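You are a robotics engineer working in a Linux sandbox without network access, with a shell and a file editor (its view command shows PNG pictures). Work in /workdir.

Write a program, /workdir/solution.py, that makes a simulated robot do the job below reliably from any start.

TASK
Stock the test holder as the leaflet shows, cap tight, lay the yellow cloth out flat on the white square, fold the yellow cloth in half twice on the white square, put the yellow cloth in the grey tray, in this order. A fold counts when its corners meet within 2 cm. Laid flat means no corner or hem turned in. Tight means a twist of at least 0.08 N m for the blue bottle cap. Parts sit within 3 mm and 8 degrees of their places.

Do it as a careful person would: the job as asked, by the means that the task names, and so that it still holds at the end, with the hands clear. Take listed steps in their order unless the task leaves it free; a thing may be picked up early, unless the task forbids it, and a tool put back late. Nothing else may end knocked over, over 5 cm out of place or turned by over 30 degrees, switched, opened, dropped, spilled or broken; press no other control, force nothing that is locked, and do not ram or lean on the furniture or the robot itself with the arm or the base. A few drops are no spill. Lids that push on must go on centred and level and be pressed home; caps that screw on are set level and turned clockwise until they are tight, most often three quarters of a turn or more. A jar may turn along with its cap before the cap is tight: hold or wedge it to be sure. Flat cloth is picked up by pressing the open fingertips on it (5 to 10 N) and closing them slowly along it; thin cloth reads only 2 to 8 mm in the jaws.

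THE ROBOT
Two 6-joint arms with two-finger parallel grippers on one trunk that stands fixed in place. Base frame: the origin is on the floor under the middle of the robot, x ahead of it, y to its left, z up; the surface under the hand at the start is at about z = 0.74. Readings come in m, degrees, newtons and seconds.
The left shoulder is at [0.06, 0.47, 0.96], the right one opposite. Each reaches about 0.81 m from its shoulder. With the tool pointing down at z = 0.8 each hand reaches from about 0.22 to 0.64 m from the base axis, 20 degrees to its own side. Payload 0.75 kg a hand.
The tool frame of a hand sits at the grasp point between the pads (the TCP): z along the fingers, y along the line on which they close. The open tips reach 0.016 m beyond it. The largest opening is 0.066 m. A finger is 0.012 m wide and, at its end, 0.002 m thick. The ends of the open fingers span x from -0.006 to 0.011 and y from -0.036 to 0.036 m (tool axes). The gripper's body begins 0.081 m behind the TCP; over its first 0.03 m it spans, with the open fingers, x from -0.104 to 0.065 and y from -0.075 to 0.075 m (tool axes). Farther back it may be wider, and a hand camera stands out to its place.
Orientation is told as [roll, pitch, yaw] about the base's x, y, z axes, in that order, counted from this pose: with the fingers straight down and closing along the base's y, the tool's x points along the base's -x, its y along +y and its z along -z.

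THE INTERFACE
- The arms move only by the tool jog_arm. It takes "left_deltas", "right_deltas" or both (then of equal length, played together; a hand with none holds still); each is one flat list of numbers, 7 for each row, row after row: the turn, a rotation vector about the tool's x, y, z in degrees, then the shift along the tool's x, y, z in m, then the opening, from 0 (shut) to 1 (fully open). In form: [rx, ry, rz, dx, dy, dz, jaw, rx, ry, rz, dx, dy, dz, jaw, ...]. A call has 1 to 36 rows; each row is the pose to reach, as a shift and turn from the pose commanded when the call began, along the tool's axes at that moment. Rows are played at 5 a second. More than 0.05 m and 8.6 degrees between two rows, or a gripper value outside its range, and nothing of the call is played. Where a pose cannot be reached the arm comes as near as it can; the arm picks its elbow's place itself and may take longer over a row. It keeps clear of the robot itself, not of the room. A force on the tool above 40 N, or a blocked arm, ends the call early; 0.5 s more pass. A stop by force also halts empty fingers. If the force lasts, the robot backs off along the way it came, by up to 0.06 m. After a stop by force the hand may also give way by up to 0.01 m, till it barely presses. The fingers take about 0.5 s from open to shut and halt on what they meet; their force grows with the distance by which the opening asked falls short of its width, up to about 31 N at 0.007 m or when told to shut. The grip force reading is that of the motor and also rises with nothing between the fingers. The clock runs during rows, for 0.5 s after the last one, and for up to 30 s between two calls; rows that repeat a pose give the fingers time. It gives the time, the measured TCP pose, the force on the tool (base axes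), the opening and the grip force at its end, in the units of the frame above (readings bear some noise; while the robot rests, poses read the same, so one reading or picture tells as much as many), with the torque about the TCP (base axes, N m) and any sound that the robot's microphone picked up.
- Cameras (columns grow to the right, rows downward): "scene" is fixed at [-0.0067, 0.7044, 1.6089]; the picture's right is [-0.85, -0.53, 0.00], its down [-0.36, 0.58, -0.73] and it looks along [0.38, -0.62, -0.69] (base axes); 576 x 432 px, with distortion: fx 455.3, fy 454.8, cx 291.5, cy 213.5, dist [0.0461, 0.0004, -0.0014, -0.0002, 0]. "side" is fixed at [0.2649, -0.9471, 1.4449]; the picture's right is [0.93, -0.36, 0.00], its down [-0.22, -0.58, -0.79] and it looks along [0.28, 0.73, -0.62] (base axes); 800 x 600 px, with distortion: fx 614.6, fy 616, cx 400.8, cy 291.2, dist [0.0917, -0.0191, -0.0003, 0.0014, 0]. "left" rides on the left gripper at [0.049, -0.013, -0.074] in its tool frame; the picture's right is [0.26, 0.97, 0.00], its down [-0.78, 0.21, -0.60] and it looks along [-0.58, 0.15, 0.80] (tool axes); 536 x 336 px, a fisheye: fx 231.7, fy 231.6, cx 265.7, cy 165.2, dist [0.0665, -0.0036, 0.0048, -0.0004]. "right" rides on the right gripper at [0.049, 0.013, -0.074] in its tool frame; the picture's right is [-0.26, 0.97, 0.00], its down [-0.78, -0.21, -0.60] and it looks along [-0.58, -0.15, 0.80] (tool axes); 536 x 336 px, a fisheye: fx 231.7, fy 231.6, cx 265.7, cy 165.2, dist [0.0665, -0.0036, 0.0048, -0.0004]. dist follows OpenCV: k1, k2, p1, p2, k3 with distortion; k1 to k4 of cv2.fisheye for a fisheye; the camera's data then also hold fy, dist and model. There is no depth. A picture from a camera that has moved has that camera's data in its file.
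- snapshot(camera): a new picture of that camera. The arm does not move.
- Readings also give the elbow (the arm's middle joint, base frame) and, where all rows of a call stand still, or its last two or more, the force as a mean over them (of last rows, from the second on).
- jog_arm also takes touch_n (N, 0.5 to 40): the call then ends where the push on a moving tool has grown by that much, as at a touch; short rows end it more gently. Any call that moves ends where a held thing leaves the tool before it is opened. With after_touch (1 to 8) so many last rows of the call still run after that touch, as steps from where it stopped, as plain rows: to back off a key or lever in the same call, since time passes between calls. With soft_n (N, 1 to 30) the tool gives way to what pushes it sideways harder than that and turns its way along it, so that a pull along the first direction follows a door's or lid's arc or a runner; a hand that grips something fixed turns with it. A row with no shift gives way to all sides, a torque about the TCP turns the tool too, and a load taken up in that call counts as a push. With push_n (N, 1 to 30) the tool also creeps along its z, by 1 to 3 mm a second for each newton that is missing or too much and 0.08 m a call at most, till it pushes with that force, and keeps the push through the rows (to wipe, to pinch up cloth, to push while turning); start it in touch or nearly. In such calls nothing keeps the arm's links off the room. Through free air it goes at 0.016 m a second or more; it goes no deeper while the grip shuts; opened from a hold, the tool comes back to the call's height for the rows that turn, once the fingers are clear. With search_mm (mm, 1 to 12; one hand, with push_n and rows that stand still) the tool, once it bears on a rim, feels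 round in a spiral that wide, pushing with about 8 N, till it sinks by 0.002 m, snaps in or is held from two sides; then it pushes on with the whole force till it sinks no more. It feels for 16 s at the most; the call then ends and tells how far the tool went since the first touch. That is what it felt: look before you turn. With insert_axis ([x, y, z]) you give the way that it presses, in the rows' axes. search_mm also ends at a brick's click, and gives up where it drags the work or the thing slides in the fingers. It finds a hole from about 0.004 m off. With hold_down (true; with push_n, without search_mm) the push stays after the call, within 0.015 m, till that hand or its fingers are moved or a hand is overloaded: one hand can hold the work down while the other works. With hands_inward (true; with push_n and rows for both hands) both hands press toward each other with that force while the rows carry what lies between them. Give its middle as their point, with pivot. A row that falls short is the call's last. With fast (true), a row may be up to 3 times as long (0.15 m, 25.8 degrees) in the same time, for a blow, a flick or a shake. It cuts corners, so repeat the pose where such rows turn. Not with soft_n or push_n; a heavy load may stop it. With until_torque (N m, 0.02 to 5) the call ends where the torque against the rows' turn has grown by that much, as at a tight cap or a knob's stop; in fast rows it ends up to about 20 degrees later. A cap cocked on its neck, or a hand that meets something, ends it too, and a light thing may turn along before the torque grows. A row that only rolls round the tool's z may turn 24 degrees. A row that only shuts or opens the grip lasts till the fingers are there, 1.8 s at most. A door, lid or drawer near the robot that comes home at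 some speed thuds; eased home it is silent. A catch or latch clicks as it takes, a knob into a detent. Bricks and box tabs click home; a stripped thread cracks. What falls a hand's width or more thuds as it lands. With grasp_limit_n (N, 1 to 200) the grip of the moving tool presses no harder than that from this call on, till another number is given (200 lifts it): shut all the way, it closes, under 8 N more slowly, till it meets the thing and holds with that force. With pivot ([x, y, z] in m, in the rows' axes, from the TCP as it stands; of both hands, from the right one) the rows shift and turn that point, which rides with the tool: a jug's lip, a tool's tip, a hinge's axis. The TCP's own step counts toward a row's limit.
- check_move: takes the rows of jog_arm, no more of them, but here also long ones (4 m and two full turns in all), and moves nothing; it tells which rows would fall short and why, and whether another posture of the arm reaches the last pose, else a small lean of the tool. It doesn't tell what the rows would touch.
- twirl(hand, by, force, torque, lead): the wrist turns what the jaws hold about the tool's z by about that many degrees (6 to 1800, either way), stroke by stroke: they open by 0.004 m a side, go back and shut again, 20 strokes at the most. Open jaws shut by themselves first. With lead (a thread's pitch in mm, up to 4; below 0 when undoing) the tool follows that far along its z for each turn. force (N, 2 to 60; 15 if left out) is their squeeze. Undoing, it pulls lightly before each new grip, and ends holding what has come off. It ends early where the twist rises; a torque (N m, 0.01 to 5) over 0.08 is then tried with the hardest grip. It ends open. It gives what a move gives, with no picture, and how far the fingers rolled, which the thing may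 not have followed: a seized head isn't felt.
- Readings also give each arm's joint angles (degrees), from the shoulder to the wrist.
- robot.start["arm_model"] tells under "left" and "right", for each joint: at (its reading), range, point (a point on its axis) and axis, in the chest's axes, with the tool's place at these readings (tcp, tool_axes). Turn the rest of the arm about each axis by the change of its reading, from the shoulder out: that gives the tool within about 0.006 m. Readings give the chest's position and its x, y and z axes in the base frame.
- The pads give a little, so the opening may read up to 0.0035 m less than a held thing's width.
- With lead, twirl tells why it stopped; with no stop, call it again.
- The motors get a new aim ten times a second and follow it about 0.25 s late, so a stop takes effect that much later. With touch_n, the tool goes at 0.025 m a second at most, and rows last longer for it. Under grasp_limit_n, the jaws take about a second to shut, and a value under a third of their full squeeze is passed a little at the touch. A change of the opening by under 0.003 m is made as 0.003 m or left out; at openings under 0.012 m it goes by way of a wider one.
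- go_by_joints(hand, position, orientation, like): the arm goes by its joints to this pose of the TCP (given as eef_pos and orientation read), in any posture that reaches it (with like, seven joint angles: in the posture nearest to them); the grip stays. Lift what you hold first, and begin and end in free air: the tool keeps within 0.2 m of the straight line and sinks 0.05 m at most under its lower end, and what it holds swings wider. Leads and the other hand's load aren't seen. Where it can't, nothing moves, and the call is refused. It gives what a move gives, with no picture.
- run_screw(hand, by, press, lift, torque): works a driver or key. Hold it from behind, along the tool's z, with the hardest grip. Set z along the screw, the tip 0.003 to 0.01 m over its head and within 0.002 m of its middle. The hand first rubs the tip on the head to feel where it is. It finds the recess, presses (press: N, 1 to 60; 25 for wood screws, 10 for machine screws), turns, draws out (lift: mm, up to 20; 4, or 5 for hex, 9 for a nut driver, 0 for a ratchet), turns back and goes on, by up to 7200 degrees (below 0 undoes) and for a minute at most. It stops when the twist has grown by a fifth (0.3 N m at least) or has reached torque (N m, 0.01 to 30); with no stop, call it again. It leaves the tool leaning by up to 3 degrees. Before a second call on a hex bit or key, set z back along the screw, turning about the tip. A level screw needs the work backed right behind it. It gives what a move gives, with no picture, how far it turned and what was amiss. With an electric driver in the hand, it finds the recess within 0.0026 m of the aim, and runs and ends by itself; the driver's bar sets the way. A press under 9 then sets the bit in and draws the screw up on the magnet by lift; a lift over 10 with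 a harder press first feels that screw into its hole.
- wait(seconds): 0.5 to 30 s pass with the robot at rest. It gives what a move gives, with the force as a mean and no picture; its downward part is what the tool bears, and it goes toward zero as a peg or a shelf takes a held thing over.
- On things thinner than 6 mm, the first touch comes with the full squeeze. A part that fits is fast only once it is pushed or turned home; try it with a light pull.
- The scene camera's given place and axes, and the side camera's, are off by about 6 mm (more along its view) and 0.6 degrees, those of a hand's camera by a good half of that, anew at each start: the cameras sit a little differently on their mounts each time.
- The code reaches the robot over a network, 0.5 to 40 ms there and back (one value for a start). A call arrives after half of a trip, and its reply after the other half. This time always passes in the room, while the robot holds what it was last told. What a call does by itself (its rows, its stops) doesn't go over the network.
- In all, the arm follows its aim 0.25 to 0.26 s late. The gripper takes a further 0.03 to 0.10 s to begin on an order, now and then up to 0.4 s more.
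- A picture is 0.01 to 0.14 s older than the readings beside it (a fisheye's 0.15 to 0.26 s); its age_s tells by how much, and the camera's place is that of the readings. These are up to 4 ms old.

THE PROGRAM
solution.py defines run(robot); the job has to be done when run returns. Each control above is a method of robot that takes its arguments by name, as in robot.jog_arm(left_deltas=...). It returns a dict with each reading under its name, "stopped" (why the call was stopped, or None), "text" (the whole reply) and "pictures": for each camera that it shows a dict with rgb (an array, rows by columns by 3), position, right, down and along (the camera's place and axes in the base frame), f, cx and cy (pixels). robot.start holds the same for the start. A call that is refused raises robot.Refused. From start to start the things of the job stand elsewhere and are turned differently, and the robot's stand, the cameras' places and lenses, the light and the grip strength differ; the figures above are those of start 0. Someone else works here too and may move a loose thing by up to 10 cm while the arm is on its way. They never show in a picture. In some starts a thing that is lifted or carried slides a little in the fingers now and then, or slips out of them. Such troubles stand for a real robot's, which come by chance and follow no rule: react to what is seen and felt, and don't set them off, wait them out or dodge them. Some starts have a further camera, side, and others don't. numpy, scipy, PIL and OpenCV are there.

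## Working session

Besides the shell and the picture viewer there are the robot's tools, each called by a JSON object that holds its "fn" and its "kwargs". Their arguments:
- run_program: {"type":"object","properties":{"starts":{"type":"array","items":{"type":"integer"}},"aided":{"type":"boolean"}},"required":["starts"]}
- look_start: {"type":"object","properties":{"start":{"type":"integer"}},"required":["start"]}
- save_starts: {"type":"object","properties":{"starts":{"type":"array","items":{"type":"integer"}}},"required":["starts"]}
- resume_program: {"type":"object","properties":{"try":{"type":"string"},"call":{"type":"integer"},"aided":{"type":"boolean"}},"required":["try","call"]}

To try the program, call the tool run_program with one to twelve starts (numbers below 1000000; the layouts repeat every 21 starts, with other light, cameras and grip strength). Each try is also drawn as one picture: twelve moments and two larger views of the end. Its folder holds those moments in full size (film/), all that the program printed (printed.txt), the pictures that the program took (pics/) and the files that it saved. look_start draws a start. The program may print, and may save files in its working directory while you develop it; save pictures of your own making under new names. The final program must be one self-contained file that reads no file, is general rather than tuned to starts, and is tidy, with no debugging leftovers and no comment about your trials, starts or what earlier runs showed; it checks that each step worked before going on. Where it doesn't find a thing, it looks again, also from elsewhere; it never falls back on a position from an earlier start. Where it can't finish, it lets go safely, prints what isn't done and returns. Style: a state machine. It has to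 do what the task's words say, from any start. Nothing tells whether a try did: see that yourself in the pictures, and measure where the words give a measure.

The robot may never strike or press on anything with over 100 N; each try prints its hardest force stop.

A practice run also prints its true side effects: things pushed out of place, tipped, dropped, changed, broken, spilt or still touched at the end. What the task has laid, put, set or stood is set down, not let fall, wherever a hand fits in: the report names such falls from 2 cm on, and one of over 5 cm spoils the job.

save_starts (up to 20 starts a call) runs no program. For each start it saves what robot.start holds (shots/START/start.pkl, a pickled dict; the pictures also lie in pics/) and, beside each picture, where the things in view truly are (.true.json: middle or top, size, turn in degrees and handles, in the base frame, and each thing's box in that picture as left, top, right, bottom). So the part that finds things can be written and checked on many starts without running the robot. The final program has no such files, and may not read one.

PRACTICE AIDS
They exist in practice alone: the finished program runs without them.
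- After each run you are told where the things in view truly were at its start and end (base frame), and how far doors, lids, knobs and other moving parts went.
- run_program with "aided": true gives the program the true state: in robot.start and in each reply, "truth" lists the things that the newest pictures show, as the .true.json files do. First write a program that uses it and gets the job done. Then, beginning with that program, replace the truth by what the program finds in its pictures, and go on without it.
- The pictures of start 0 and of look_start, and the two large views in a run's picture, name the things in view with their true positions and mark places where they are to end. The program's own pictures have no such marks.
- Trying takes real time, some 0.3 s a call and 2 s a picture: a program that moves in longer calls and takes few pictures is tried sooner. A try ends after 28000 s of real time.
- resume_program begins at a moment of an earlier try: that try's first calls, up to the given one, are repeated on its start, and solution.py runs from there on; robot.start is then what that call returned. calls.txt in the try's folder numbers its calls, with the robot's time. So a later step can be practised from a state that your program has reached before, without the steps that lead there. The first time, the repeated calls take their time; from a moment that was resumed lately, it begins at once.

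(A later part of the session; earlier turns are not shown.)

View /workdir/view/b.png

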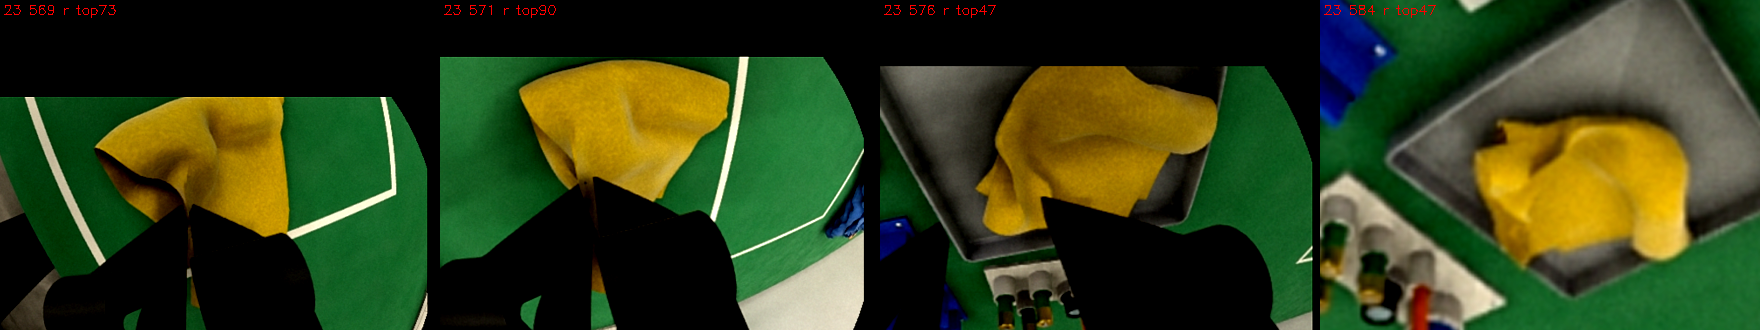

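```bash
cd /workdir; python3 tools/sh.py 8 225 046_start38:0:8 046_start41:0:8 046_start59:0:8 046_start34:0:12 046_start42:0:12 2>&1 | tail -3; cat tools/sh.py | head -30
```

```text
"""montage of the top views saved by see(): sh.py cols size run..."""
import sys; sys.path.insert(0,'/workdir/tools')
from dev import *
def draw(s,size,half=0.2):
    c=s['centre']; k=size/2/half; g=CLOTH_GRID
    f=lambda X:np.stack([size/2-(np.asarray(X)[...,1]-c[1])*k,size/2-(np.asarray(X)[...,0]-c[0])*k],-1)
    u,v=np.meshgrid(np.arange(size),np.arange(size)); X=np.stack([c[0]-(v-size/2)/k,c[1]-(u-size/2)/k],-1)
    im=np.ascontiguousarray(sample(s['im'],(X-g.low)/g.cell)[...,::-1])
    cv2.polylines(im,[(f(s['border'])*8).astype(np.int32)],True,(0,0,120),1,cv2.LINE_AA,3)
    if s['true']:
        for p,col in zip(s['true']['own_corners'],[(0,0,255),(255,0,0),(255,0,255),(255,255,255)]): dots(im,f(p),col,3)
    for spot,h in s['marks']:
        d=toward(h+90)[:2]*0.015; cv2.line(im,tuple(f(spot+d).astype(int).tolist()),tuple(f(spot-d).astype(int).tolist()),(0,0,0),2)
    return im
if __name__=='__main__':
    cols,size=int(sys.argv[1]),int(sys.argv[2]); ims=[];L=[]
    for run in sys.argv[3:]:
        run,_,sl=run.partition(':')
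        S=pickle.load(open(f'/workdir/runs/{run}/shots.pkl','rb')); S=eval(f'S[{sl or ":"}]')
        for s in S: ims.append(draw(s,size)); L.append(f"{run[9:]} #{s['call']} {s['area']:.2f} {s['true']['lies_open'] if s['true'] else ''}")
        while len(ims)%cols and len(sys.argv)>4: ims.append(np.zeros((size,size,3),np.uint8)); L.append('')
    mont(ims,cols,'/workdir/view/a.png',labels=L)
```

View /workdir/view/a.png

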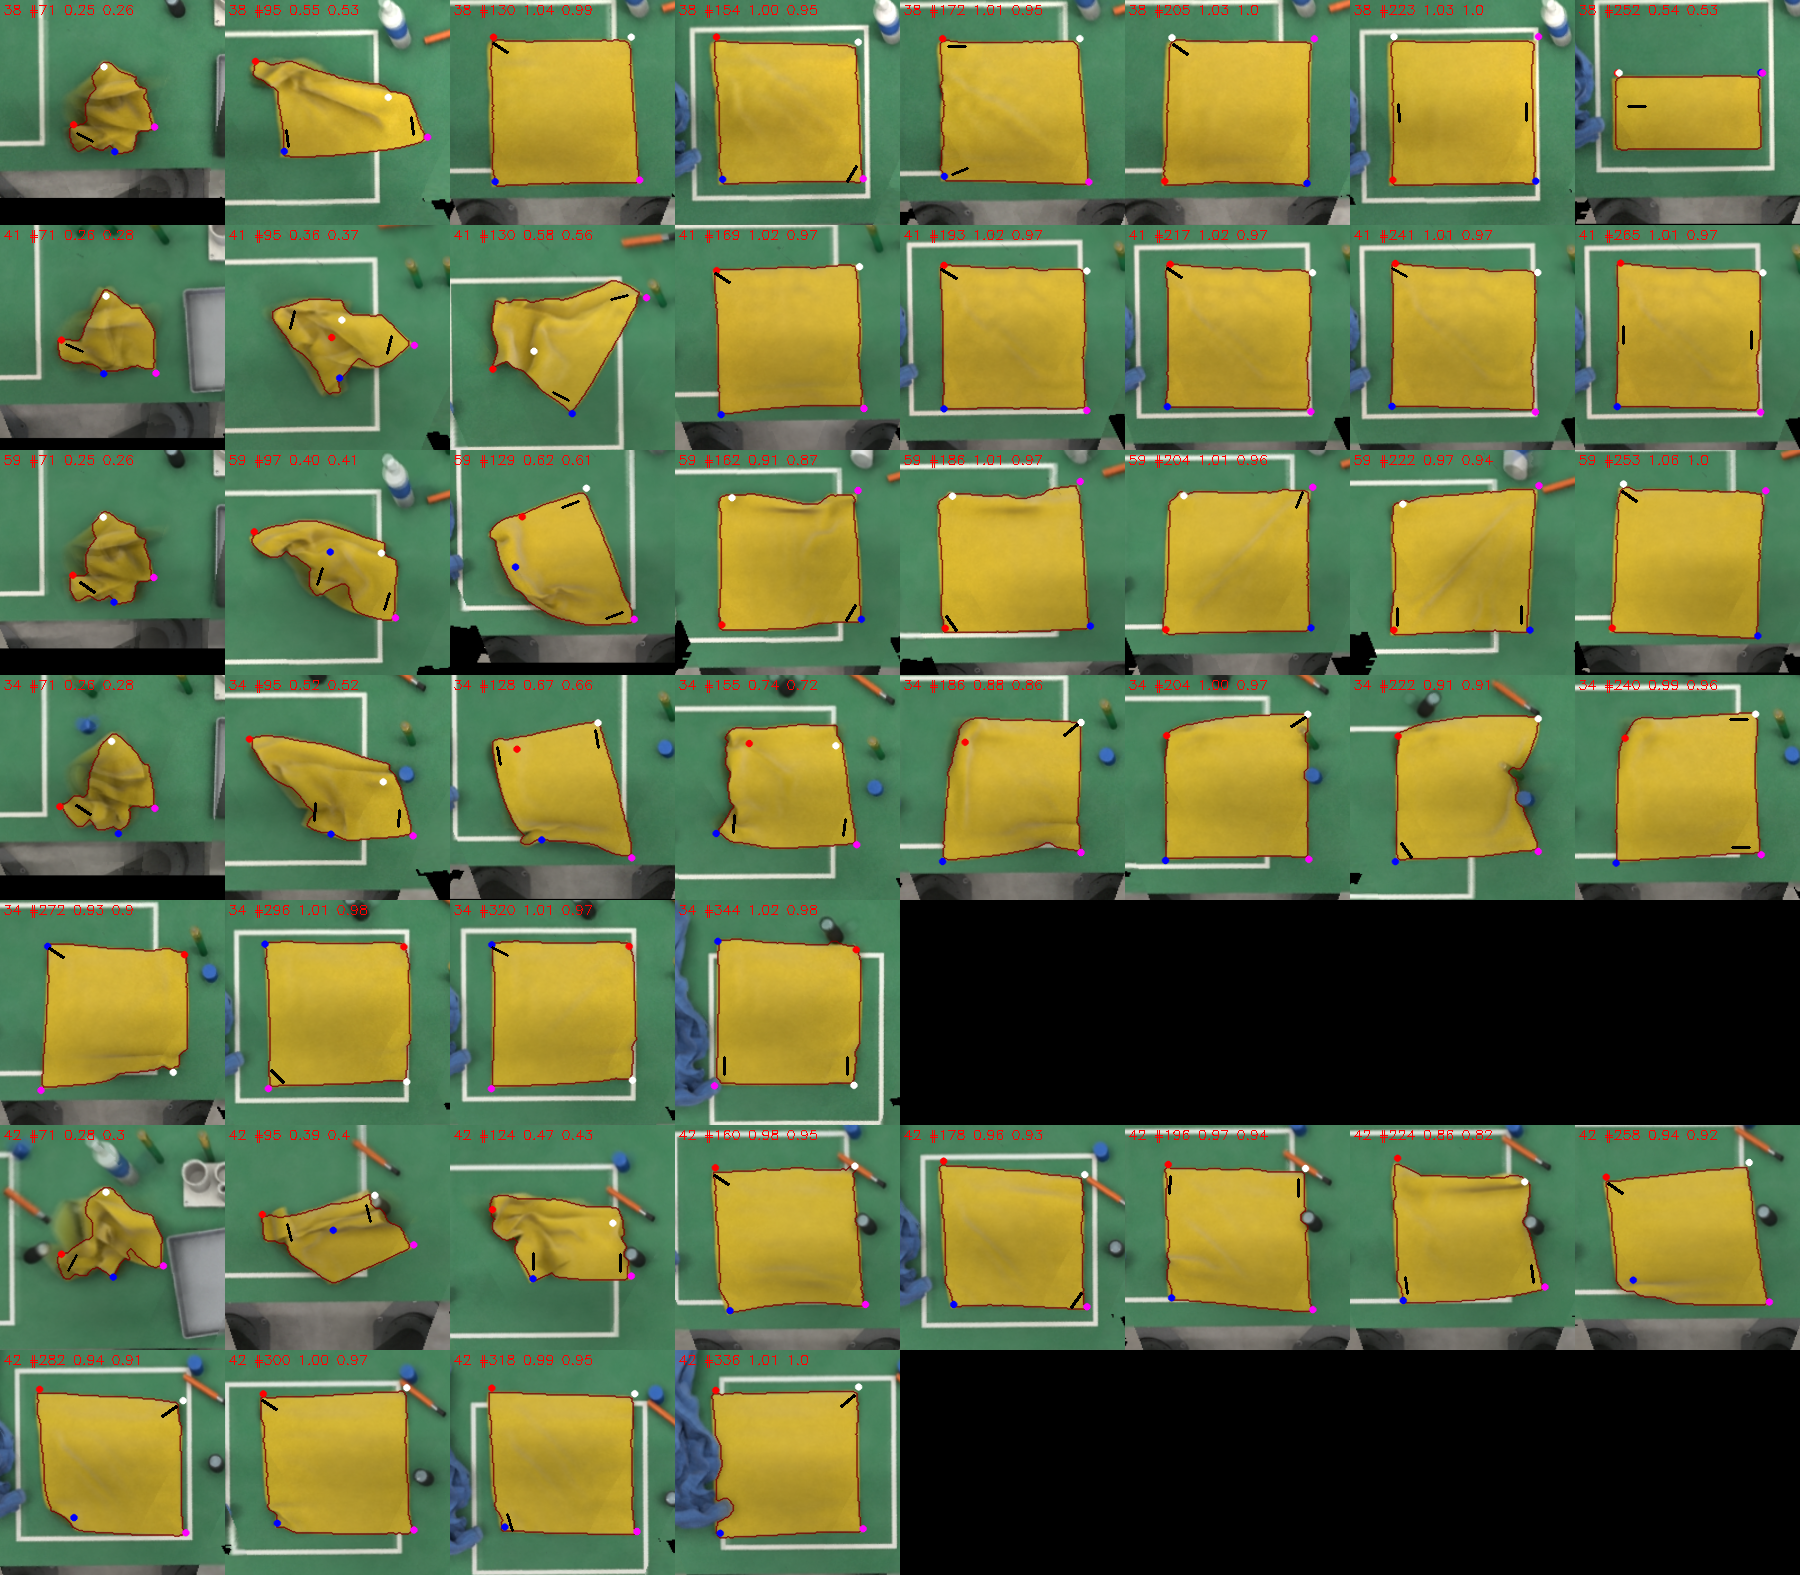

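```bash
cd /workdir; for s in 38 41 59 34 42 62; do echo "== $s"; awk '/Fold /{exit} /CLOTH/{printf "%s %s %s %s%s a%s gaps", $1,$4,$5,$6,$7,$8; match($0,/gaps \[[^]]*\]/); printf "%s", substr($0,RSTART+4,RLENGTH-4); match($0,/sq [0-9]+/); printf " %s", substr($0,RSTART,RLENGTH); getline t; match(t,/open [0-9.]+ top [0-9]+/); printf " | %s", substr(t,RSTART,RLENGTH); match(t,/z \[.*/); print " " substr(t,RSTART,RLENGTH)} /^   (Slide|Lay|Tow|Lift)/{print "      " $0} /slid/{print "           " $0}' runs/046_start$s/out.txt | sed 's/, /,/g; s/  */ /g' | cut -c1-140; done
```

```text
== 38
71 None 0.25 [330,-181] a-23 gaps [41,42,10,15] sq 377 | open 0.26 top 62 z [1,1,1,0]
 Tow 0.5 [('l',[286,-132],-30)] turn -9 way [0.61 0.793]
95 None 0.55 [434,9] a0 gaps [54,27,67,6] sq 241 | open 0.53 top 40 z [1,1,1,1]
 Lay 0.6 [('l',[388,98],-83),('r',[410,-124],-83)] turn -6 way [-1. 0.]
130 None 1.04 [378,32] a1 gaps [6,3,17,6] sq 196 | open 0.99 top 9 z [1,1,1,1]
 Slide 0.2 [('l',[492,143],-33)] turn 0 way 
 slid [-6.322 -5.949 -0.948]
154 None 1.0 [426,82] a1 gaps [12,3,17,2] sq 146 | open 0.95 top 9 z [2,1,1,1]
 Slide 0.2 [('r',[317,-33],61)] turn 0 way 
 slid [ 0.771 -0.356 1.696]
172 None 1.01 [383,35] a0 gaps [2,21,4,11] sq 195 | open 0.95 top 10 z [3,1,1,1]
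 Lay 2.3 [('l',[500,134],1),('r',[278,128],23)] turn 88 way [-1. 0.]
205 0 1.03 [378,18] a-1 gaps [6,3,11,3] sq 209 | open 1.0 top 7 z [1,3,1,1]
 Slide 0.2 [('l',[490,120],-35)] turn 1 way 
 slid [-5.58 -5.474 -0.754]
223 0 1.03 [430,72] a1 gaps [3,2,6,5] sq 152 | open 1.0 top 6 z [1,3,1,1]
== 41
71 None 0.26 [357,-189] a0 gaps [7,41,71,23] sq 359 | open 0.28 top 56 z [1,1,1,1]
 Tow 1.7 [('l',[338,-122],-23)] turn -3 way [0.51 0.86]
95 None 0.36 [449,10] a37 gaps [20,6,78,8] sq 217 | open 0.37 top 38 z [1,3,1,1]
 Lay 1.4 [('l',[480,90],77),('r',[436,-82],77)] turn 14 way [1. 0.]
130 None 0.58 [483,43] a-30 gaps [7,9,121,53] sq 235 | open 0.56 top 33 z [5,4,1,1]
 Lay 3.1 [('l',[378,46],-30),('r',[554,-58],15)] turn -59 way [-1. 0.]
169 0 1.02 [384,28] a2 gaps [1,8,7,3] sq 198 | open 0.97 top 11 z [1,3,1,1]
 Slide 0.2 [('l',[490,143],-33)] turn -1 way 
 slid [ -9.615 -14.965 2.296]
193 0 1.02 [418,63] a0 gaps [4,4,12,3] sq 162 | open 0.97 top 9 z [1,3,1,1]
 Slide 0.2 [('l',[531,176],-30)] turn 0 way 
 slid [ -8.938 -14.56 2.232]
217 0 1.02 [423,68] a-1 gaps [5,12,3,6] sq 160 | open 0.97 top 9 z [1,3,1,1]
 Slide 0.2 [('l',[538,180],-30)] turn 0 way 
 slid [ -8.059 -12.463 2.069]
241 0 1.01 [424,68] a-2 gaps [4,11,2,5] sq 161 | open 0.97 top 9 z [1,3,1,1]
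 Slide 0.2 [('l',[539,180],-30)] turn 0 way 
 slid [ -9.151 -13.266 2.178]
265 0 1.01 [424,68] a-1 gaps [5,13,2,5] sq 159 | open 0.97 top 9 z [1,3,1,1]
== 59
71 None 0.25 [331,-182] a-23 gaps [40,42,9,15] sq 377 | open 0.26 top 62 z [1,1,1,0]
 Tow 0.7 [('l',[286,-138],-37)] turn -8 way [0.602 0.798]
97 None 0.4 [452,15] a-18 gaps [7,36,45,53] sq 218 | open 0.41 top 43 z [1,1,1,5]
 Lay 1.2 [('l',[426,46],72),('r',[382,-72],-108)] turn 20 way [-1. 0.]
129 None 0.62 [356,65] a21 gaps [81,8,11,12] sq 242 | open 0.61 top 35 z [1,18,1,1]
 Lay 1.1 [('l',[460,50],21),('r',[262,-28],21)] turn 68 way [1. 0.]
162 None 0.91 [413,34] a0 gaps [15,13,7,3] sq 193 | open 0.87 top 23 z [3,1,1,1]
 Slide 0.2 [('r',[323,-79],57)] turn 0 way 
 slid [ 1.042 -0.332 0.449]
186 0 1.01 [405,17] a4 gaps [11,4,7,16] sq 214 | open 0.97 top 18 z [2,1,1,1]
 Slide 0.3 [('l',[297,125],-55)] turn -3 way 
 slid [-0.43 -0.382 0.709]
204 None 1.01 [390,39] a0 gaps [8,6,24,6] sq 185 | open 0.96 top 12 z [1,1,1,1]
 Slide 0.2 [('r',[501,-71],68)] turn 0 way 
 slid [-6.586 10.128 1.87 ]
222 None 0.97 [434,-2] a0 gaps [4,15,3,26] sq 228 | open 0.94 top 16 z [1,1,1,1]
 Lay 0.5 [('l',[336,114],90),('r',[340,-106],90)] turn -1 way [-1. 0.]
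253 0 1.06 [374,22] a-3 gaps [4,7,11,4] sq 210 | open 1.0 top 7 z [1,1,1,1]
 Slide 0.2 [('l',[491,125],-34)] turn 3 way 
 slid [ -7.23 -10.434 -0.127]
271 0 1.05 [426,78] a-1 gaps [3,10,4,4] sq 152 | open 1.0 top 6 z [1,1,1,1]
== 34
71 None 0.26 [334,-183] a-33 gaps [45,43,7,13] sq 384 | open 0.28 top 57 z [1,5,1,0]
 Tow 1.9 [('l',[294,-132],-33)] turn -26 way [0.624 0.782]
95 None 0.52 [421,-14] a-17 gaps [38,54,24,87] sq 266 | open 0.52 top 32 z [1,1,1,1]
 Lay 0.8 [('l',[378,26],86),('r',[366,-124],-94)] turn 5 way [-1. 0.]
128 None 0.67 [376,47] a13 gaps [65,6,16,8] sq 228 | open 0.66 top 30 z [4,0,1,1]
 Lay 0.6 [('l',[432,160],-80),('r',[462,-14],-80)] turn -10 way [1. 0.]
155 None 0.74 [445,19] a3 gaps [26,6,23,26] sq 191 | open 0.72 top 19 z [1,1,1,2]
 Lay 0.6 [('l',[380,114],86),('r',[374,-82],86)] turn 2 way [-1. 0.]
186 None 0.88 [390,32] a0 gaps [16,8,34,3] sq 178 | open 0.86 top 28 z [2,1,1,1]
 Slide 0.2 [('r',[492,-72],39)] turn 0 way 
 slid [-6.679 8.558 0.281]
204 None 1.0 [427,-10] a1 gaps [3,5,2,29] sq 226 | open 0.97 top 19 z [1,1,1,1]
 Slide 0.2 [('r',[543,-118],32)] turn 0 way 
 slid [-5.122 8.089 0.505]
222 None 0.91 [482,-46] a0 gaps [19,4,29,4] sq 271 | open 0.91 top 19 z [1,1,1,1]
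 Slide 0.2 [('l',[370,54],-55)] turn 0 way 
 slid [0.122 1.614 0.151]
240 None 0.99 [407,27] a1 gaps [1,10,6,36] sq 190 | open 0.96 top 24 z [4,2,1,1]
 Lay 1.4 [('l',[300,-68],2),('r',[528,-64],2)] turn -91 way [-1. 0.]
272 None 0.93 [394,14] a-3 gaps [49,15,4,3] sq 216 | open 0.9 top 16 z [6,5,1,1]
 Slide 0.2 [('l',[500,114],-34)] turn 3 way 
 slid [ -6.062 -11.892 2.583]
296 0 1.01 [443,61] a1 gaps [4,15,16,3] sq 161 | open 0.98 top 14 z [14,3,1,9]
 Slide 0.3 [('l',[329,168],-48)] turn -1 way 
 slid [-1.154 0.105 0.417]
320 None 1.01 [440,65] a0 gaps [17,15,4,2] sq 156 | open 0.97 top 13 z [13,4,1,8]
 Slide 0.2 [('l',[548,175],-27)] turn 0 way 
 slid [ -7.445 -16.293 3.025]
344 None 1.02 [485,106] a-1 gaps [14,16,4,7] sq 178 | open 0.98 top 14 z [14,3,1,9]
 Lay 0.4 [('l',[390,218],-90),('r',[390,-2],90)] turn 0 way [-1. 0.]
374 0 1.04 [390,28] a-1 gaps [3,11,5,3] sq 192 | open 0.99 top 9 z [9,3,1,5]
 Slide 0.2 [('l',[503,138],-33)] turn 1 way 
 slid [ -7.518 -13.067 2.629]
392 0 1.03 [431,70] a-1 gaps [3,13,6,6] sq 149 | open 1.0 top 13 z [13,2,1,5]
== 42
71 None 0.28 [479,-284] a3 gaps [9,15,55,62] sq 418 | open 0.3 top 58 z [1,1,2,1]
 Tow 0.8 [('r',[434,-214],62)] turn -45 way [-0.077 0.997]
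95 None 0.39 [393,-63] a12 gaps [72,32,47,5] sq 240 | open 0.4 top 40 z [10,1,1,3]
 Lay 2.3 [('l',[402,22],102),('r',[436,-118],-78)] turn -14 way [1. 0.]
124 None 0.47 [501,-15] a0 gaps [4,30,6,64] sq 176 | open 0.43 top 41 z [1,1,1,1]
 Lay 1.1 [('l',[458,36],91),('r',[456,-118],-89)] turn 1 way [-1. 0.]
160 None 0.98 [441,-4] a3 gaps [16,1,9,2] sq 181 | open 0.95 top 11 z [5,2,1,1]
 Slide 0.2 [('l',[543,113],-33)] turn -3 way 
 slid [ -7.531 -13.746 1.064]
178 None 0.96 [482,38] a0 gaps [0,25,3,25] sq 134 | open 0.93 top 11 z [5,2,1,1]
 Slide 0.2 [('r',[370,-76],52)] turn 0 way 
 slid [-0.483 -2.07 -0.303]
196 None 0.97 [437,-12] a0 gaps [2,17,3,24] sq 186 | open 0.94 top 17 z [5,2,1,1]
 Lay 0.4 [('l',[530,108],-92),('r',[524,-120],88)] turn 2 way [1. 0.]
224 None 0.86 [439,-27] a3 gaps [11,14,42,6] sq 211 | open 0.82 top 30 z [2,2,1,1]
 Lay 0.5 [('l',[354,72],-84),('r',[374,-152],96)] turn -5 way [-1. 0.]
258 None 0.94 [423,-13] a6 gaps [53,4,11,3] sq 203 | open 0.92 top 26 z [3,1,1,1]
 Slide 0.2 [('l',[510,116],-34)] turn -6 way 
 slid [ -8.138 -12.834 1.372]
282 None 0.94 [462,28] a0 gaps [3,21,0,51] sq 149 | open 0.91 top 15 z [4,1,1,1]
 Slide 0.2 [('r',[553,-73],35)] turn 0 way 
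 slid [-8.687 12.553 1.811]
300 None 1.0 [486,-1] a2 gaps [29,3,5,3] sq 175 | open 0.97 top 17 z [6,6,1,1]
 Slide 0.2 [('l',[588,120],-30)] turn -1 way 
 slid [ -9.483 -18.086 1.972]
318 None 0.99 [523,39] a0 gaps [2,12,0,23] sq 169 | open 0.95 top 11 z [4,11,1,1]
 Slide 0.3 [('l',[417,132],-73)] turn 0 way 
 slid [-0.682 1.292 -0.111]
336 0 1.01 [477,81] a2 gaps [5,6,8,2] sq 172 | open 1.0 top 10 z [6,10,1,1]
 Slide 0.5 [('r',[587,-27],39)] turn -2 way 
 slid [-11.942 14.911 2.633]
354 0 1.03 [486,70] a1 gaps [5,5,6,3] sq 156 | open 1.0 top 10 z [6,10,1,1]
== 62
71 None 0.26 [357,-189] a0 gaps [23,7,41,71] sq 359 | open 0.28 top 56 z [1,1,1,1]
 Tow 1.6 [('l',[336,-120],-26)] turn 5 way [0.517 0.856]
95 None 0.34 [446,19] a25 gaps [20,5,102,13] sq 216 | open 0.36 top 41 z [1,1,1,1]
 Lay 1.7 [('l',[388,48],117),('r',[442,-90],-63)] turn -21 way [-1. 0.]
128 None 0.91 [406,37] a-1 gaps [6,11,8,28] sq 185 | open 0.89 top 28 z [1,28,1,1]
 Slide 0.2 [('l',[501,148],-32)] turn 1 way 
 slid [ -6.088 -15.824 2.773]
152 None 0.97 [441,80] a1 gaps [30,2,15,3] sq 142 | open 0.94 top 16 z [1,15,1,1]
 Slide 0.2 [('r',[333,-32],59)] turn 0 way 
 slid [2.785 0.927 3.214]
170 None 0.93 [395,25] a2 gaps [47,5,18,5] sq 199 | open 0.9 top 28 z [1,27,1,1]
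 Slide 0.2 [('l',[496,142],-33)] turn 0 way 
 slid [ -6.747 -13.397 2.62 ]
188 None 0.97 [432,70] a0 gaps [30,6,20,4] sq 156 | open 0.93 top 16 z [1,14,1,1]
 Lay 0.7 [('l',[526,188],-92),('r',[516,-38],88)] turn 3 way [1. 0.]
216 None 0.9 [426,25] a0 gaps [4,16,4,19] sq 200 | open 0.84 top 27 z [1,20,2,1]
 Slide 0.2 [('r',[328,-86],56)] turn 0 way 
 slid [2.386 1.278 2.766]
234 None 0.92 [378,-25] a1 gaps [26,6,38,4] sq 253 | open 0.88 top 29 z [10,16,1,1]
 Slide 0.2 [('l',[491,85],-36)] turn 0 way 
 slid [ -8.966 -16.752 2.669]
252 None 0.96 [446,41] a0 gaps [6,30,4,28] sq 186 | open 0.91 top 20 z [1,17,1,1]
 Slide 0.2 [('r',[538,-62],37)] turn 0 way 
 slid [-9.262 13.029 3.378]
270 None 0.96 [482,-5] a2 gaps [19,7,15,10] sq 233 | open 0.9 top 23 z [1,18,1,1]
 Slide 0.2 [('l',[580,108],-31)] turn -1 way 
 slid [ -5.336 -13.866 4.065]
288 None 0.89 [523,41] a-4 gaps [6,17,9,28] sq 214 | open 0.84 top 22 z [1,17,1,2]
 Lay 2.7 [('l',[618,140],-73),('r',[596,-64],63)] turn 6 way [1. 0.]
316 None 0.79 [450,18] a0 gaps [7,22,16,21] sq 204 | open 0.73 top 26 z [1,19,1,24]
 Lay 0.5 [('l',[390,122],88),('r',[380,-96],88)] turn 3 way [-1. 0.]
349 None 0.99 [397,35] a0 gaps [3,12,6,12] sq 188 | open 0.96 top 15 z [6,8,1,1]
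 Slide 0.2 [('l',[505,145],-32)] turn 0 way 
 slid [ -7.592 -14.742 2.488]
373 None 0.99 [436,75] a-1 gaps [3,24,7,17] sq 152 | open 0.96 top 13 z [1,10,1,1]
 Slide 0.2 [('r',[319,-33],60)] turn 3 way 
 slid [1.996 0.35 3.165]
391 None 1.0 [392,28] a1 gaps [17,3,17,5] sq 197 | open 0.96 top 11 z [2,8,1,1]
 Lay 2.4 [('l',[500,130],2),('r',[292,120],24)] turn 87 way [-1. 0.]
424 None 1.01 [390,24] a0 gaps [9,6,11,4] sq 200 | open 0.97 top 17 z [1,4,1,1]
 Slide 0.2 [('l',[495,128],-34)] turn 0 way 
 slid [ -6.643 -13.583 2.657]
442 0 1.05 [433,69] a-1 gaps [8,7,6,5] sq 159 | open 1.0 top 8 z [1,8,1,1]
```

```bash
cd /workdir; cat runs/046_start51/out.txt | head -20 | cut -c1-200; echo; grep -v "^     " runs/046_start29/out.txt | cut -c1-220 | head -50; cat src/e_scene.py | sed -n 1,215p
```

```text
survey: the holder, the square or the tray is not to be seen
FAULT 60 []
survey: the holder, the square or the tray is not to be seen
FAULT 119 []
survey: the holder, the square or the tray is not to be seen
FAULT 178 []
survey: the holder, the square or the tray is not to be seen
FAULT 237 []
survey: the holder, the square or the tray is not to be seen
FAULT 296 []
survey: the holder, the square or the tray is not to be seen
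FAULT 355 []
STOPPED
KeyboardInterrupt
END 355 363.1

60 59.9 SURVEY bench 0.7413 sq [439, 185] aim [439, 179] tray [366, -345] seated 0 cell[507,-207,766] cell[591,-107,766] cell[625,-279,766] bottle[557,-164,778] cap[617,-225,749] loupe[623,-390,757] brush[616,55,746]90
60 59.9 bottle right [557, -164, 778] direct lean [0, 0] askew 0
81 98.1 cap right [617, -225, 749] [410, -200, 749] lean [15, 15] askew 0
pick up: the cap is not where it was
FAULT 85 []
165 184.4 SURVEY bench 0.7413 sq [439, 185] aim [439, 179] tray [366, -345] seated 1 cell[625,-279,766] cell[507,-207,766] cell[592,-107,766] cap[612,-145,749] loupe[623,-390,757] brush[616,55,745]90
165 184.4 cap right [612, -145, 749] [470, -140, 749] lean [30, 30] askew 0
179 213.4 cap right [470, -140, 749] direct lean [0, 0] askew 0
228 273.7 loupe right [623, -390, 757] direct lean [0, 0] askew 0
251 296.4 brush left [616, 55, 745] [500, -20, 746] lean [40, 36] askew 33
set down: the brush has slipped out of the fingers
FAULT 260 [('l', 'stopped in row 3 (left hand): the held thing left the tool; the comman')]
320 376.3 SURVEY bench 0.7413 sq [439, 185] aim [439, 179] tray [366, -345] seated 3 cell[507,-207,766] cell[625,-279,766] cell[592,-107,766] brush[626,53,745]90
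320 376.3 brush left [626, 53, 745] [500, -20, 746] lean [47, 45] askew 34
set down: the brush has slipped out of the fingers
FAULT 329 [('l', 'stopped in row 3 (left hand): the held thing left the tool; the comman')]
390 459.0 SURVEY bench 0.7413 sq [439, 185] aim [439, 179] tray [366, -345] seated 3 cell[625,-279,766] cell[507,-207,766] cell[591,-107,766] brush[644,49,745]90
390 459.0 brush left [644, 49, 745] [500, -20, 746] lean [48, 45] askew 33
pick up: the fingers did not find the brush
FAULT 398 [('l', 'stopped in row 3 (left hand): the held thing left the tool; the comman')]
458 544.8 SURVEY bench 0.7413 sq [439, 185] aim [439, 179] tray [366, -345] seated 3 cell[625,-279,766] cell[507,-207,766] cell[591,-107,766] brush[649,48,745]90
458 544.8 brush left [649, 48, 745] [500, -20, 746] lean [50, 45] askew 31
pick up: the fingers did not find the brush
FAULT 466 []
525 625.6 SURVEY bench 0.7413 sq [439, 185] aim [439, 179] tray [366, -345] seated 3 cell[507,-207,766] cell[625,-279,766] cell[592,-107,766] brush[659,46,745]90
STOPPED
KeyboardInterrupt
END 525 625.6


# ---------------------------------------------------------------- finding things on the bench

class Grid:
    """A patch of the bench, seen from above, in square cells."""

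    def __init__(self, low, high, cell):
        self.low, self.cell = np.array(low[:2], float), cell
        self.xy = np.stack(np.meshgrid(*(np.arange(low[k], high[k], cell) for k in (0, 1))), -1)
        self.shape = self.xy.shape[:2]

    def read(self, values, X):
        return sample(values.astype(np.float32), (np.asarray(X)[..., :2] - self.low) / self.cell)

    def look(self, view, z):
        """Which cells, raised to a height, a view sees, and their colours."""
        X = at_height(self.xy, z).astype(np.float32)
        uv = view.pixels(X)
        seen = view.sees(X, uv)
        return seen, view.colours(uv[seen])

    def vote(self, views, z, *colours):
        """For each colour, the share of the views that show it at each cell; near views count more."""
        total, weights = np.zeros((len(colours),) + self.shape, np.float32), np.zeros(self.shape, np.float32)
        for view in views:
            seen, rgb = self.look(view, z)
            weight = np.minimum(0.3 / norm(at_height(self.xy[seen], z) - view.t), 1.0) ** 3
            weights[seen] += weight
            for layer, colour in zip(total, colours):
                layer[seen] += weight * likeness(colour, rgb)
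        return total / (weights + 0.15)

    def peaks(self, values, least, apart, most):
        tops = (values >= least) & (values == ndimage.maximum_filter(values, int(apart / self.cell) * 2 + 1))
        cells = np.argwhere(tops)[np.argsort(-values[tops])[:most]]
        return [tuple(cell) for cell in cells]

    def match(self, values, pattern, reach, yaws, most):
        """Places and yaws, best first, at which a pattern (a function of its own x and y) suits a map."""
        steps = np.arange(-int(reach / self.cell), int(reach / self.cell) + 1) * self.cell
        around = at_height(np.stack(np.meshgrid(steps, steps), -1), 0.0)
        scores = []
        for yaw in yaws:
            own = around @ about("z", yaw)
            kernel = pattern(np.abs(own[..., 0]), np.abs(own[..., 1])).astype(np.float32)
            kernel /= np.where(kernel > 0, (kernel > 0).sum(), (kernel < 0).sum())
            scores.append(cv2.filter2D(values, -1, kernel, borderType=cv2.BORDER_CONSTANT))
        return [(self.xy[cell], yaws[np.argmax([score[cell] for score in scores])])
                for cell in self.peaks(np.max(scores, 0), 0.25, 0.02, most)]


BENCH_GRID = Grid([0.24, -0.78], [0.80, 0.52], 0.003)


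def nearest_views(views, point, count=7):
    return sorted((view for view in views if view.sees(point)), key=lambda view: norm(view.t - point))[:count]


class Fixture:
    """A flat thing on the bench: its origin at the bench's height, and its axes."""

    def __init__(self, origin, axes):
        self.origin, self.axes = np.array(origin, float), axes

    def moved(self, p, R):
        return type(self)(p + R @ self.origin, R @ self.axes)

    def place(self, own):
        return self.origin + np.asarray(own) @ self.axes.T

    def own(self, X):
        return (X - self.origin) @ self.axes

    def border(self, half_x, half_y, z):
        """Points along the sides of a rectangle round the origin, and the sides' directions."""
        corners = np.array([[-half_x, -half_y, z], [half_x, -half_y, z], [half_x, half_y, z], [-half_x, half_y, z]])
        sides, share = np.roll(corners, -1, 0) - corners, np.linspace(0.08, 0.92, 16)
        points = corners[:, None] + sides[:, None] * share[:, None]
        return self.place(points.reshape(-1, 3)), np.repeat(unit(sides), len(share), 0) @ self.axes.T

    def fit(self, views, freedoms, others=(), **options):
        p, R, met = fit_motion(views, lambda view, p, R: self.moved(p, R).lines(view, others), self.origin, freedoms, **options)
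        return self.moved(p, R), met

    @classmethod
    def find(cls, views, whiteness, z, grid=BENCH_GRID):
        """The best fitting one in some views, or None."""
        freedoms = shifts(*np.diag([0.01, 0.01, 0.005])) + turns(UP * 5)
        found = [cls(at_height(xy, z), about("z", yaw + flip)).fit(nearest_views(views, at_height(xy, z)), freedoms,
                                                                    reaches=(0.01, 0.007, 0.004, 0.002, 0.001))
                 for xy, yaw in grid.match(whiteness, cls.pattern, cls.REACH, cls.YAWS, 3) for flip in cls.FLIPS]
        best, met = max(found, key=lambda pair: pair[1], default=(None, 0.0))
        return best if met > 0.4 else None


class Square(Fixture):
    """The white square of tape."""

    HALF, TAPE = 0.15, 0.01
    REACH, YAWS, FLIPS = 0.24, range(-45, 45, 5), [0]

    @classmethod
    def pattern(cls, x, y):
        off = np.abs(np.maximum(x, y) - cls.HALF)
        return (off < 0.005) * 1.0 - ((off > 0.015) & (off < 0.025))

    def lines(self, view, others):
        points, tangents = self.border(self.HALF, self.HALF, 0.0)
        seen = view.sees(points)
        return [(points[seen], tangents[seen], self.TAPE)]


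class Tray(Fixture):
    """The grey tray."""

    HALF, WALL, HEIGHT, FLOOR = 0.0875, 0.004, 0.022, 0.003
    REACH, YAWS, FLIPS = 0.15, range(-45, 45, 5), [0]

    @classmethod
    def pattern(cls, x, y):
        out = np.maximum(x, y) - cls.HALF
        return (out < 0) * 1.0 - ((out > 0.003) & (out < 0.015))

    def lines(self, view, others):
        points, tangents = self.border(self.HALF - self.WALL / 2, self.HALF - self.WALL / 2, self.HEIGHT)
        seen = view.sees(points)
        return [(points[seen], tangents[seen], self.WALL)]

    def distance(self, X):
        x, y, z = np.moveaxis(self.own(X), -1, 0)
        off = np.abs(np.maximum(np.abs(x), np.abs(y)) - self.HALF + self.WALL / 2) - self.WALL / 2
        return np.maximum(off, z - self.HEIGHT)


class Holder(Fixture):
    """The test holder: a plate with a socket for each part (x, y, the rim's middle radius and height, in mm)."""

    HALF_X, HALF_Y, PLATE, WALL, CAP_HEIGHT = 0.038, 0.08, 0.006, 0.003, 0.0615
    REACH, YAWS, FLIPS = 0.11, range(-90, 90, 6), [0, 180]
    SOCKETS = [(BOTTLE, 6.7, 52.0, 19.5, 28), (LOUPE, 12.4, 3.8, 16.5, 18), (BRUSH, -23.8, 4.2, 7.5, 34),
               (CELL, -16.0, -29.9, 9.5, 26), (CELL, 15.9, -46.2, 9.5, 26), (CELL, -16.1, -63.9, 9.5, 26)]
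    TUBES = [Shape("socket", [(0, 0, None), (0, r + 1.5, None), (h, r + 1.5, None), (h, 0)]) for *_, r, h in SOCKETS]

    @classmethod
    def pattern(cls, x, y):
        out = np.maximum(x - cls.HALF_X, y - cls.HALF_Y)
        return (out < 0) * 1.0 - ((out > 0.004) & (out < 0.016))

    @property
    def tubes(self):
        return [Body(tube, self.place([x / 1000, y / 1000, 0.0])) for tube, (_, x, y, _, _) in zip(self.TUBES, self.SOCKETS)]

    def stock(self):
        """The parts as they sit when the holder is stocked, in the leaflet's order."""
        bottle, *others = [Body(socket[0], tube.at(self.PLATE)) for socket, tube in zip(self.SOCKETS, self.tubes)]
        return [bottle, Body(CAP, bottle.at(self.CAP_HEIGHT)), *others]

    def tube_at(self, point):
        return min(self.tubes, key=lambda tube: norm((tube.foot - point)[:2]))

    def lines(self, view, others):
        tubes, groups = self.tubes, []
        for tube in tubes:
            ring = circle(int(12 + 2000 * tube.shape.radius))
            points = tube.at(tube.shape.length) + ring * (tube.shape.radius - self.WALL / 2)
            seen = in_sight(view, points, [other for other in tubes if other is not tube] + list(others))
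            groups.append((points[seen], np.cross(UP, ring[seen])))
        return [(np.vstack([g[0] for g in groups]), np.vstack([g[1] for g in groups]), self.WALL)]

    def distance(self, X):
        x, y, z = np.moveaxis(self.own(X), -1, 0)
        return np.maximum.reduce([np.abs(x) - self.HALF_X, np.abs(y) - self.HALF_Y, z - self.PLATE])


def resting(shape, xy, z, axis):
    """A part that stands or lies on a surface, with its middle over a point."""
    lift = shape.length / 2 if abs(axis[2]) > 0.5 else shape.radius
    return Body(shape, at_height(xy, z + lift) - np.asarray(axis) * shape.length / 2, axis)


def colour_fit(views, bodies, floor=None, hiders=()):
    """For several poses of one shape: how well the pictures show its colours there and, given the height
    of the bench, bare bench round it."""
    points, normals, colours = bodies[0].shape.skin()
    frames, feet = np.array([frame_around(body.axis) for body in bodies]), np.array([body.foot for body in bodies])
    points, normals = points @ frames.swapaxes(1, 2) + feet[:, None], normals @ frames.swapaxes(1, 2)
    if floor is not None:
        ends = np.array([[body.at(0.0), body.at(body.shape.length)] for body in bodies])
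        ring = circle(12)
        end = ends[np.arange(len(ends))[:, None], np.argmax(ring @ ends.swapaxes(1, 2), 2)]
        points = np.hstack([points, at_height(end + ring * (bodies[0].shape.radius + 0.007), floor)])
        normals = np.hstack([normals, np.broadcast_to(ring * 0.9 + UP * 0.1, (len(bodies), 12, 3))])
        colours = np.r_[colours, ["bench"] * 12]
    names = sorted(set(colours))
    agree, weights = np.zeros((2, len(names), len(bodies)))
    for view in views:
        uv = view.pixels(points)
        seen = in_sight(view, points.reshape(-1, 3), hiders).reshape(uv.shape[:2]) if hiders else view.sees(points, uv)
        weight = seen * ramp(np.sum(normals * unit(view.t - points), -1), 0.15, 0.8)
        rgb = view.colours(uv)
        for k, name in enumerate(names):
            mine = colours == name
            agree[k] += np.sum(weight[:, mine] * likeness(name, rgb[:, mine]), 1)
            weights[k] += np.sum(weight[:, mine], 1)
    shares = (agree + 0.3) / (weights + 0.5)
    return np.exp(np.log(0.05 + 0.95 * shares).mean(0))


def settle(views, body, others=(), wide=0.004):
    """A resting part fitted to the pictures, and how well its edges agree."""
    freedoms = shifts(*np.diag([wide, wide, 0.0015 if len(views) > 2 else 0.0002])) + turns(UP * 6)
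    return fit_body(views, body, body.middle, freedoms, others)
```

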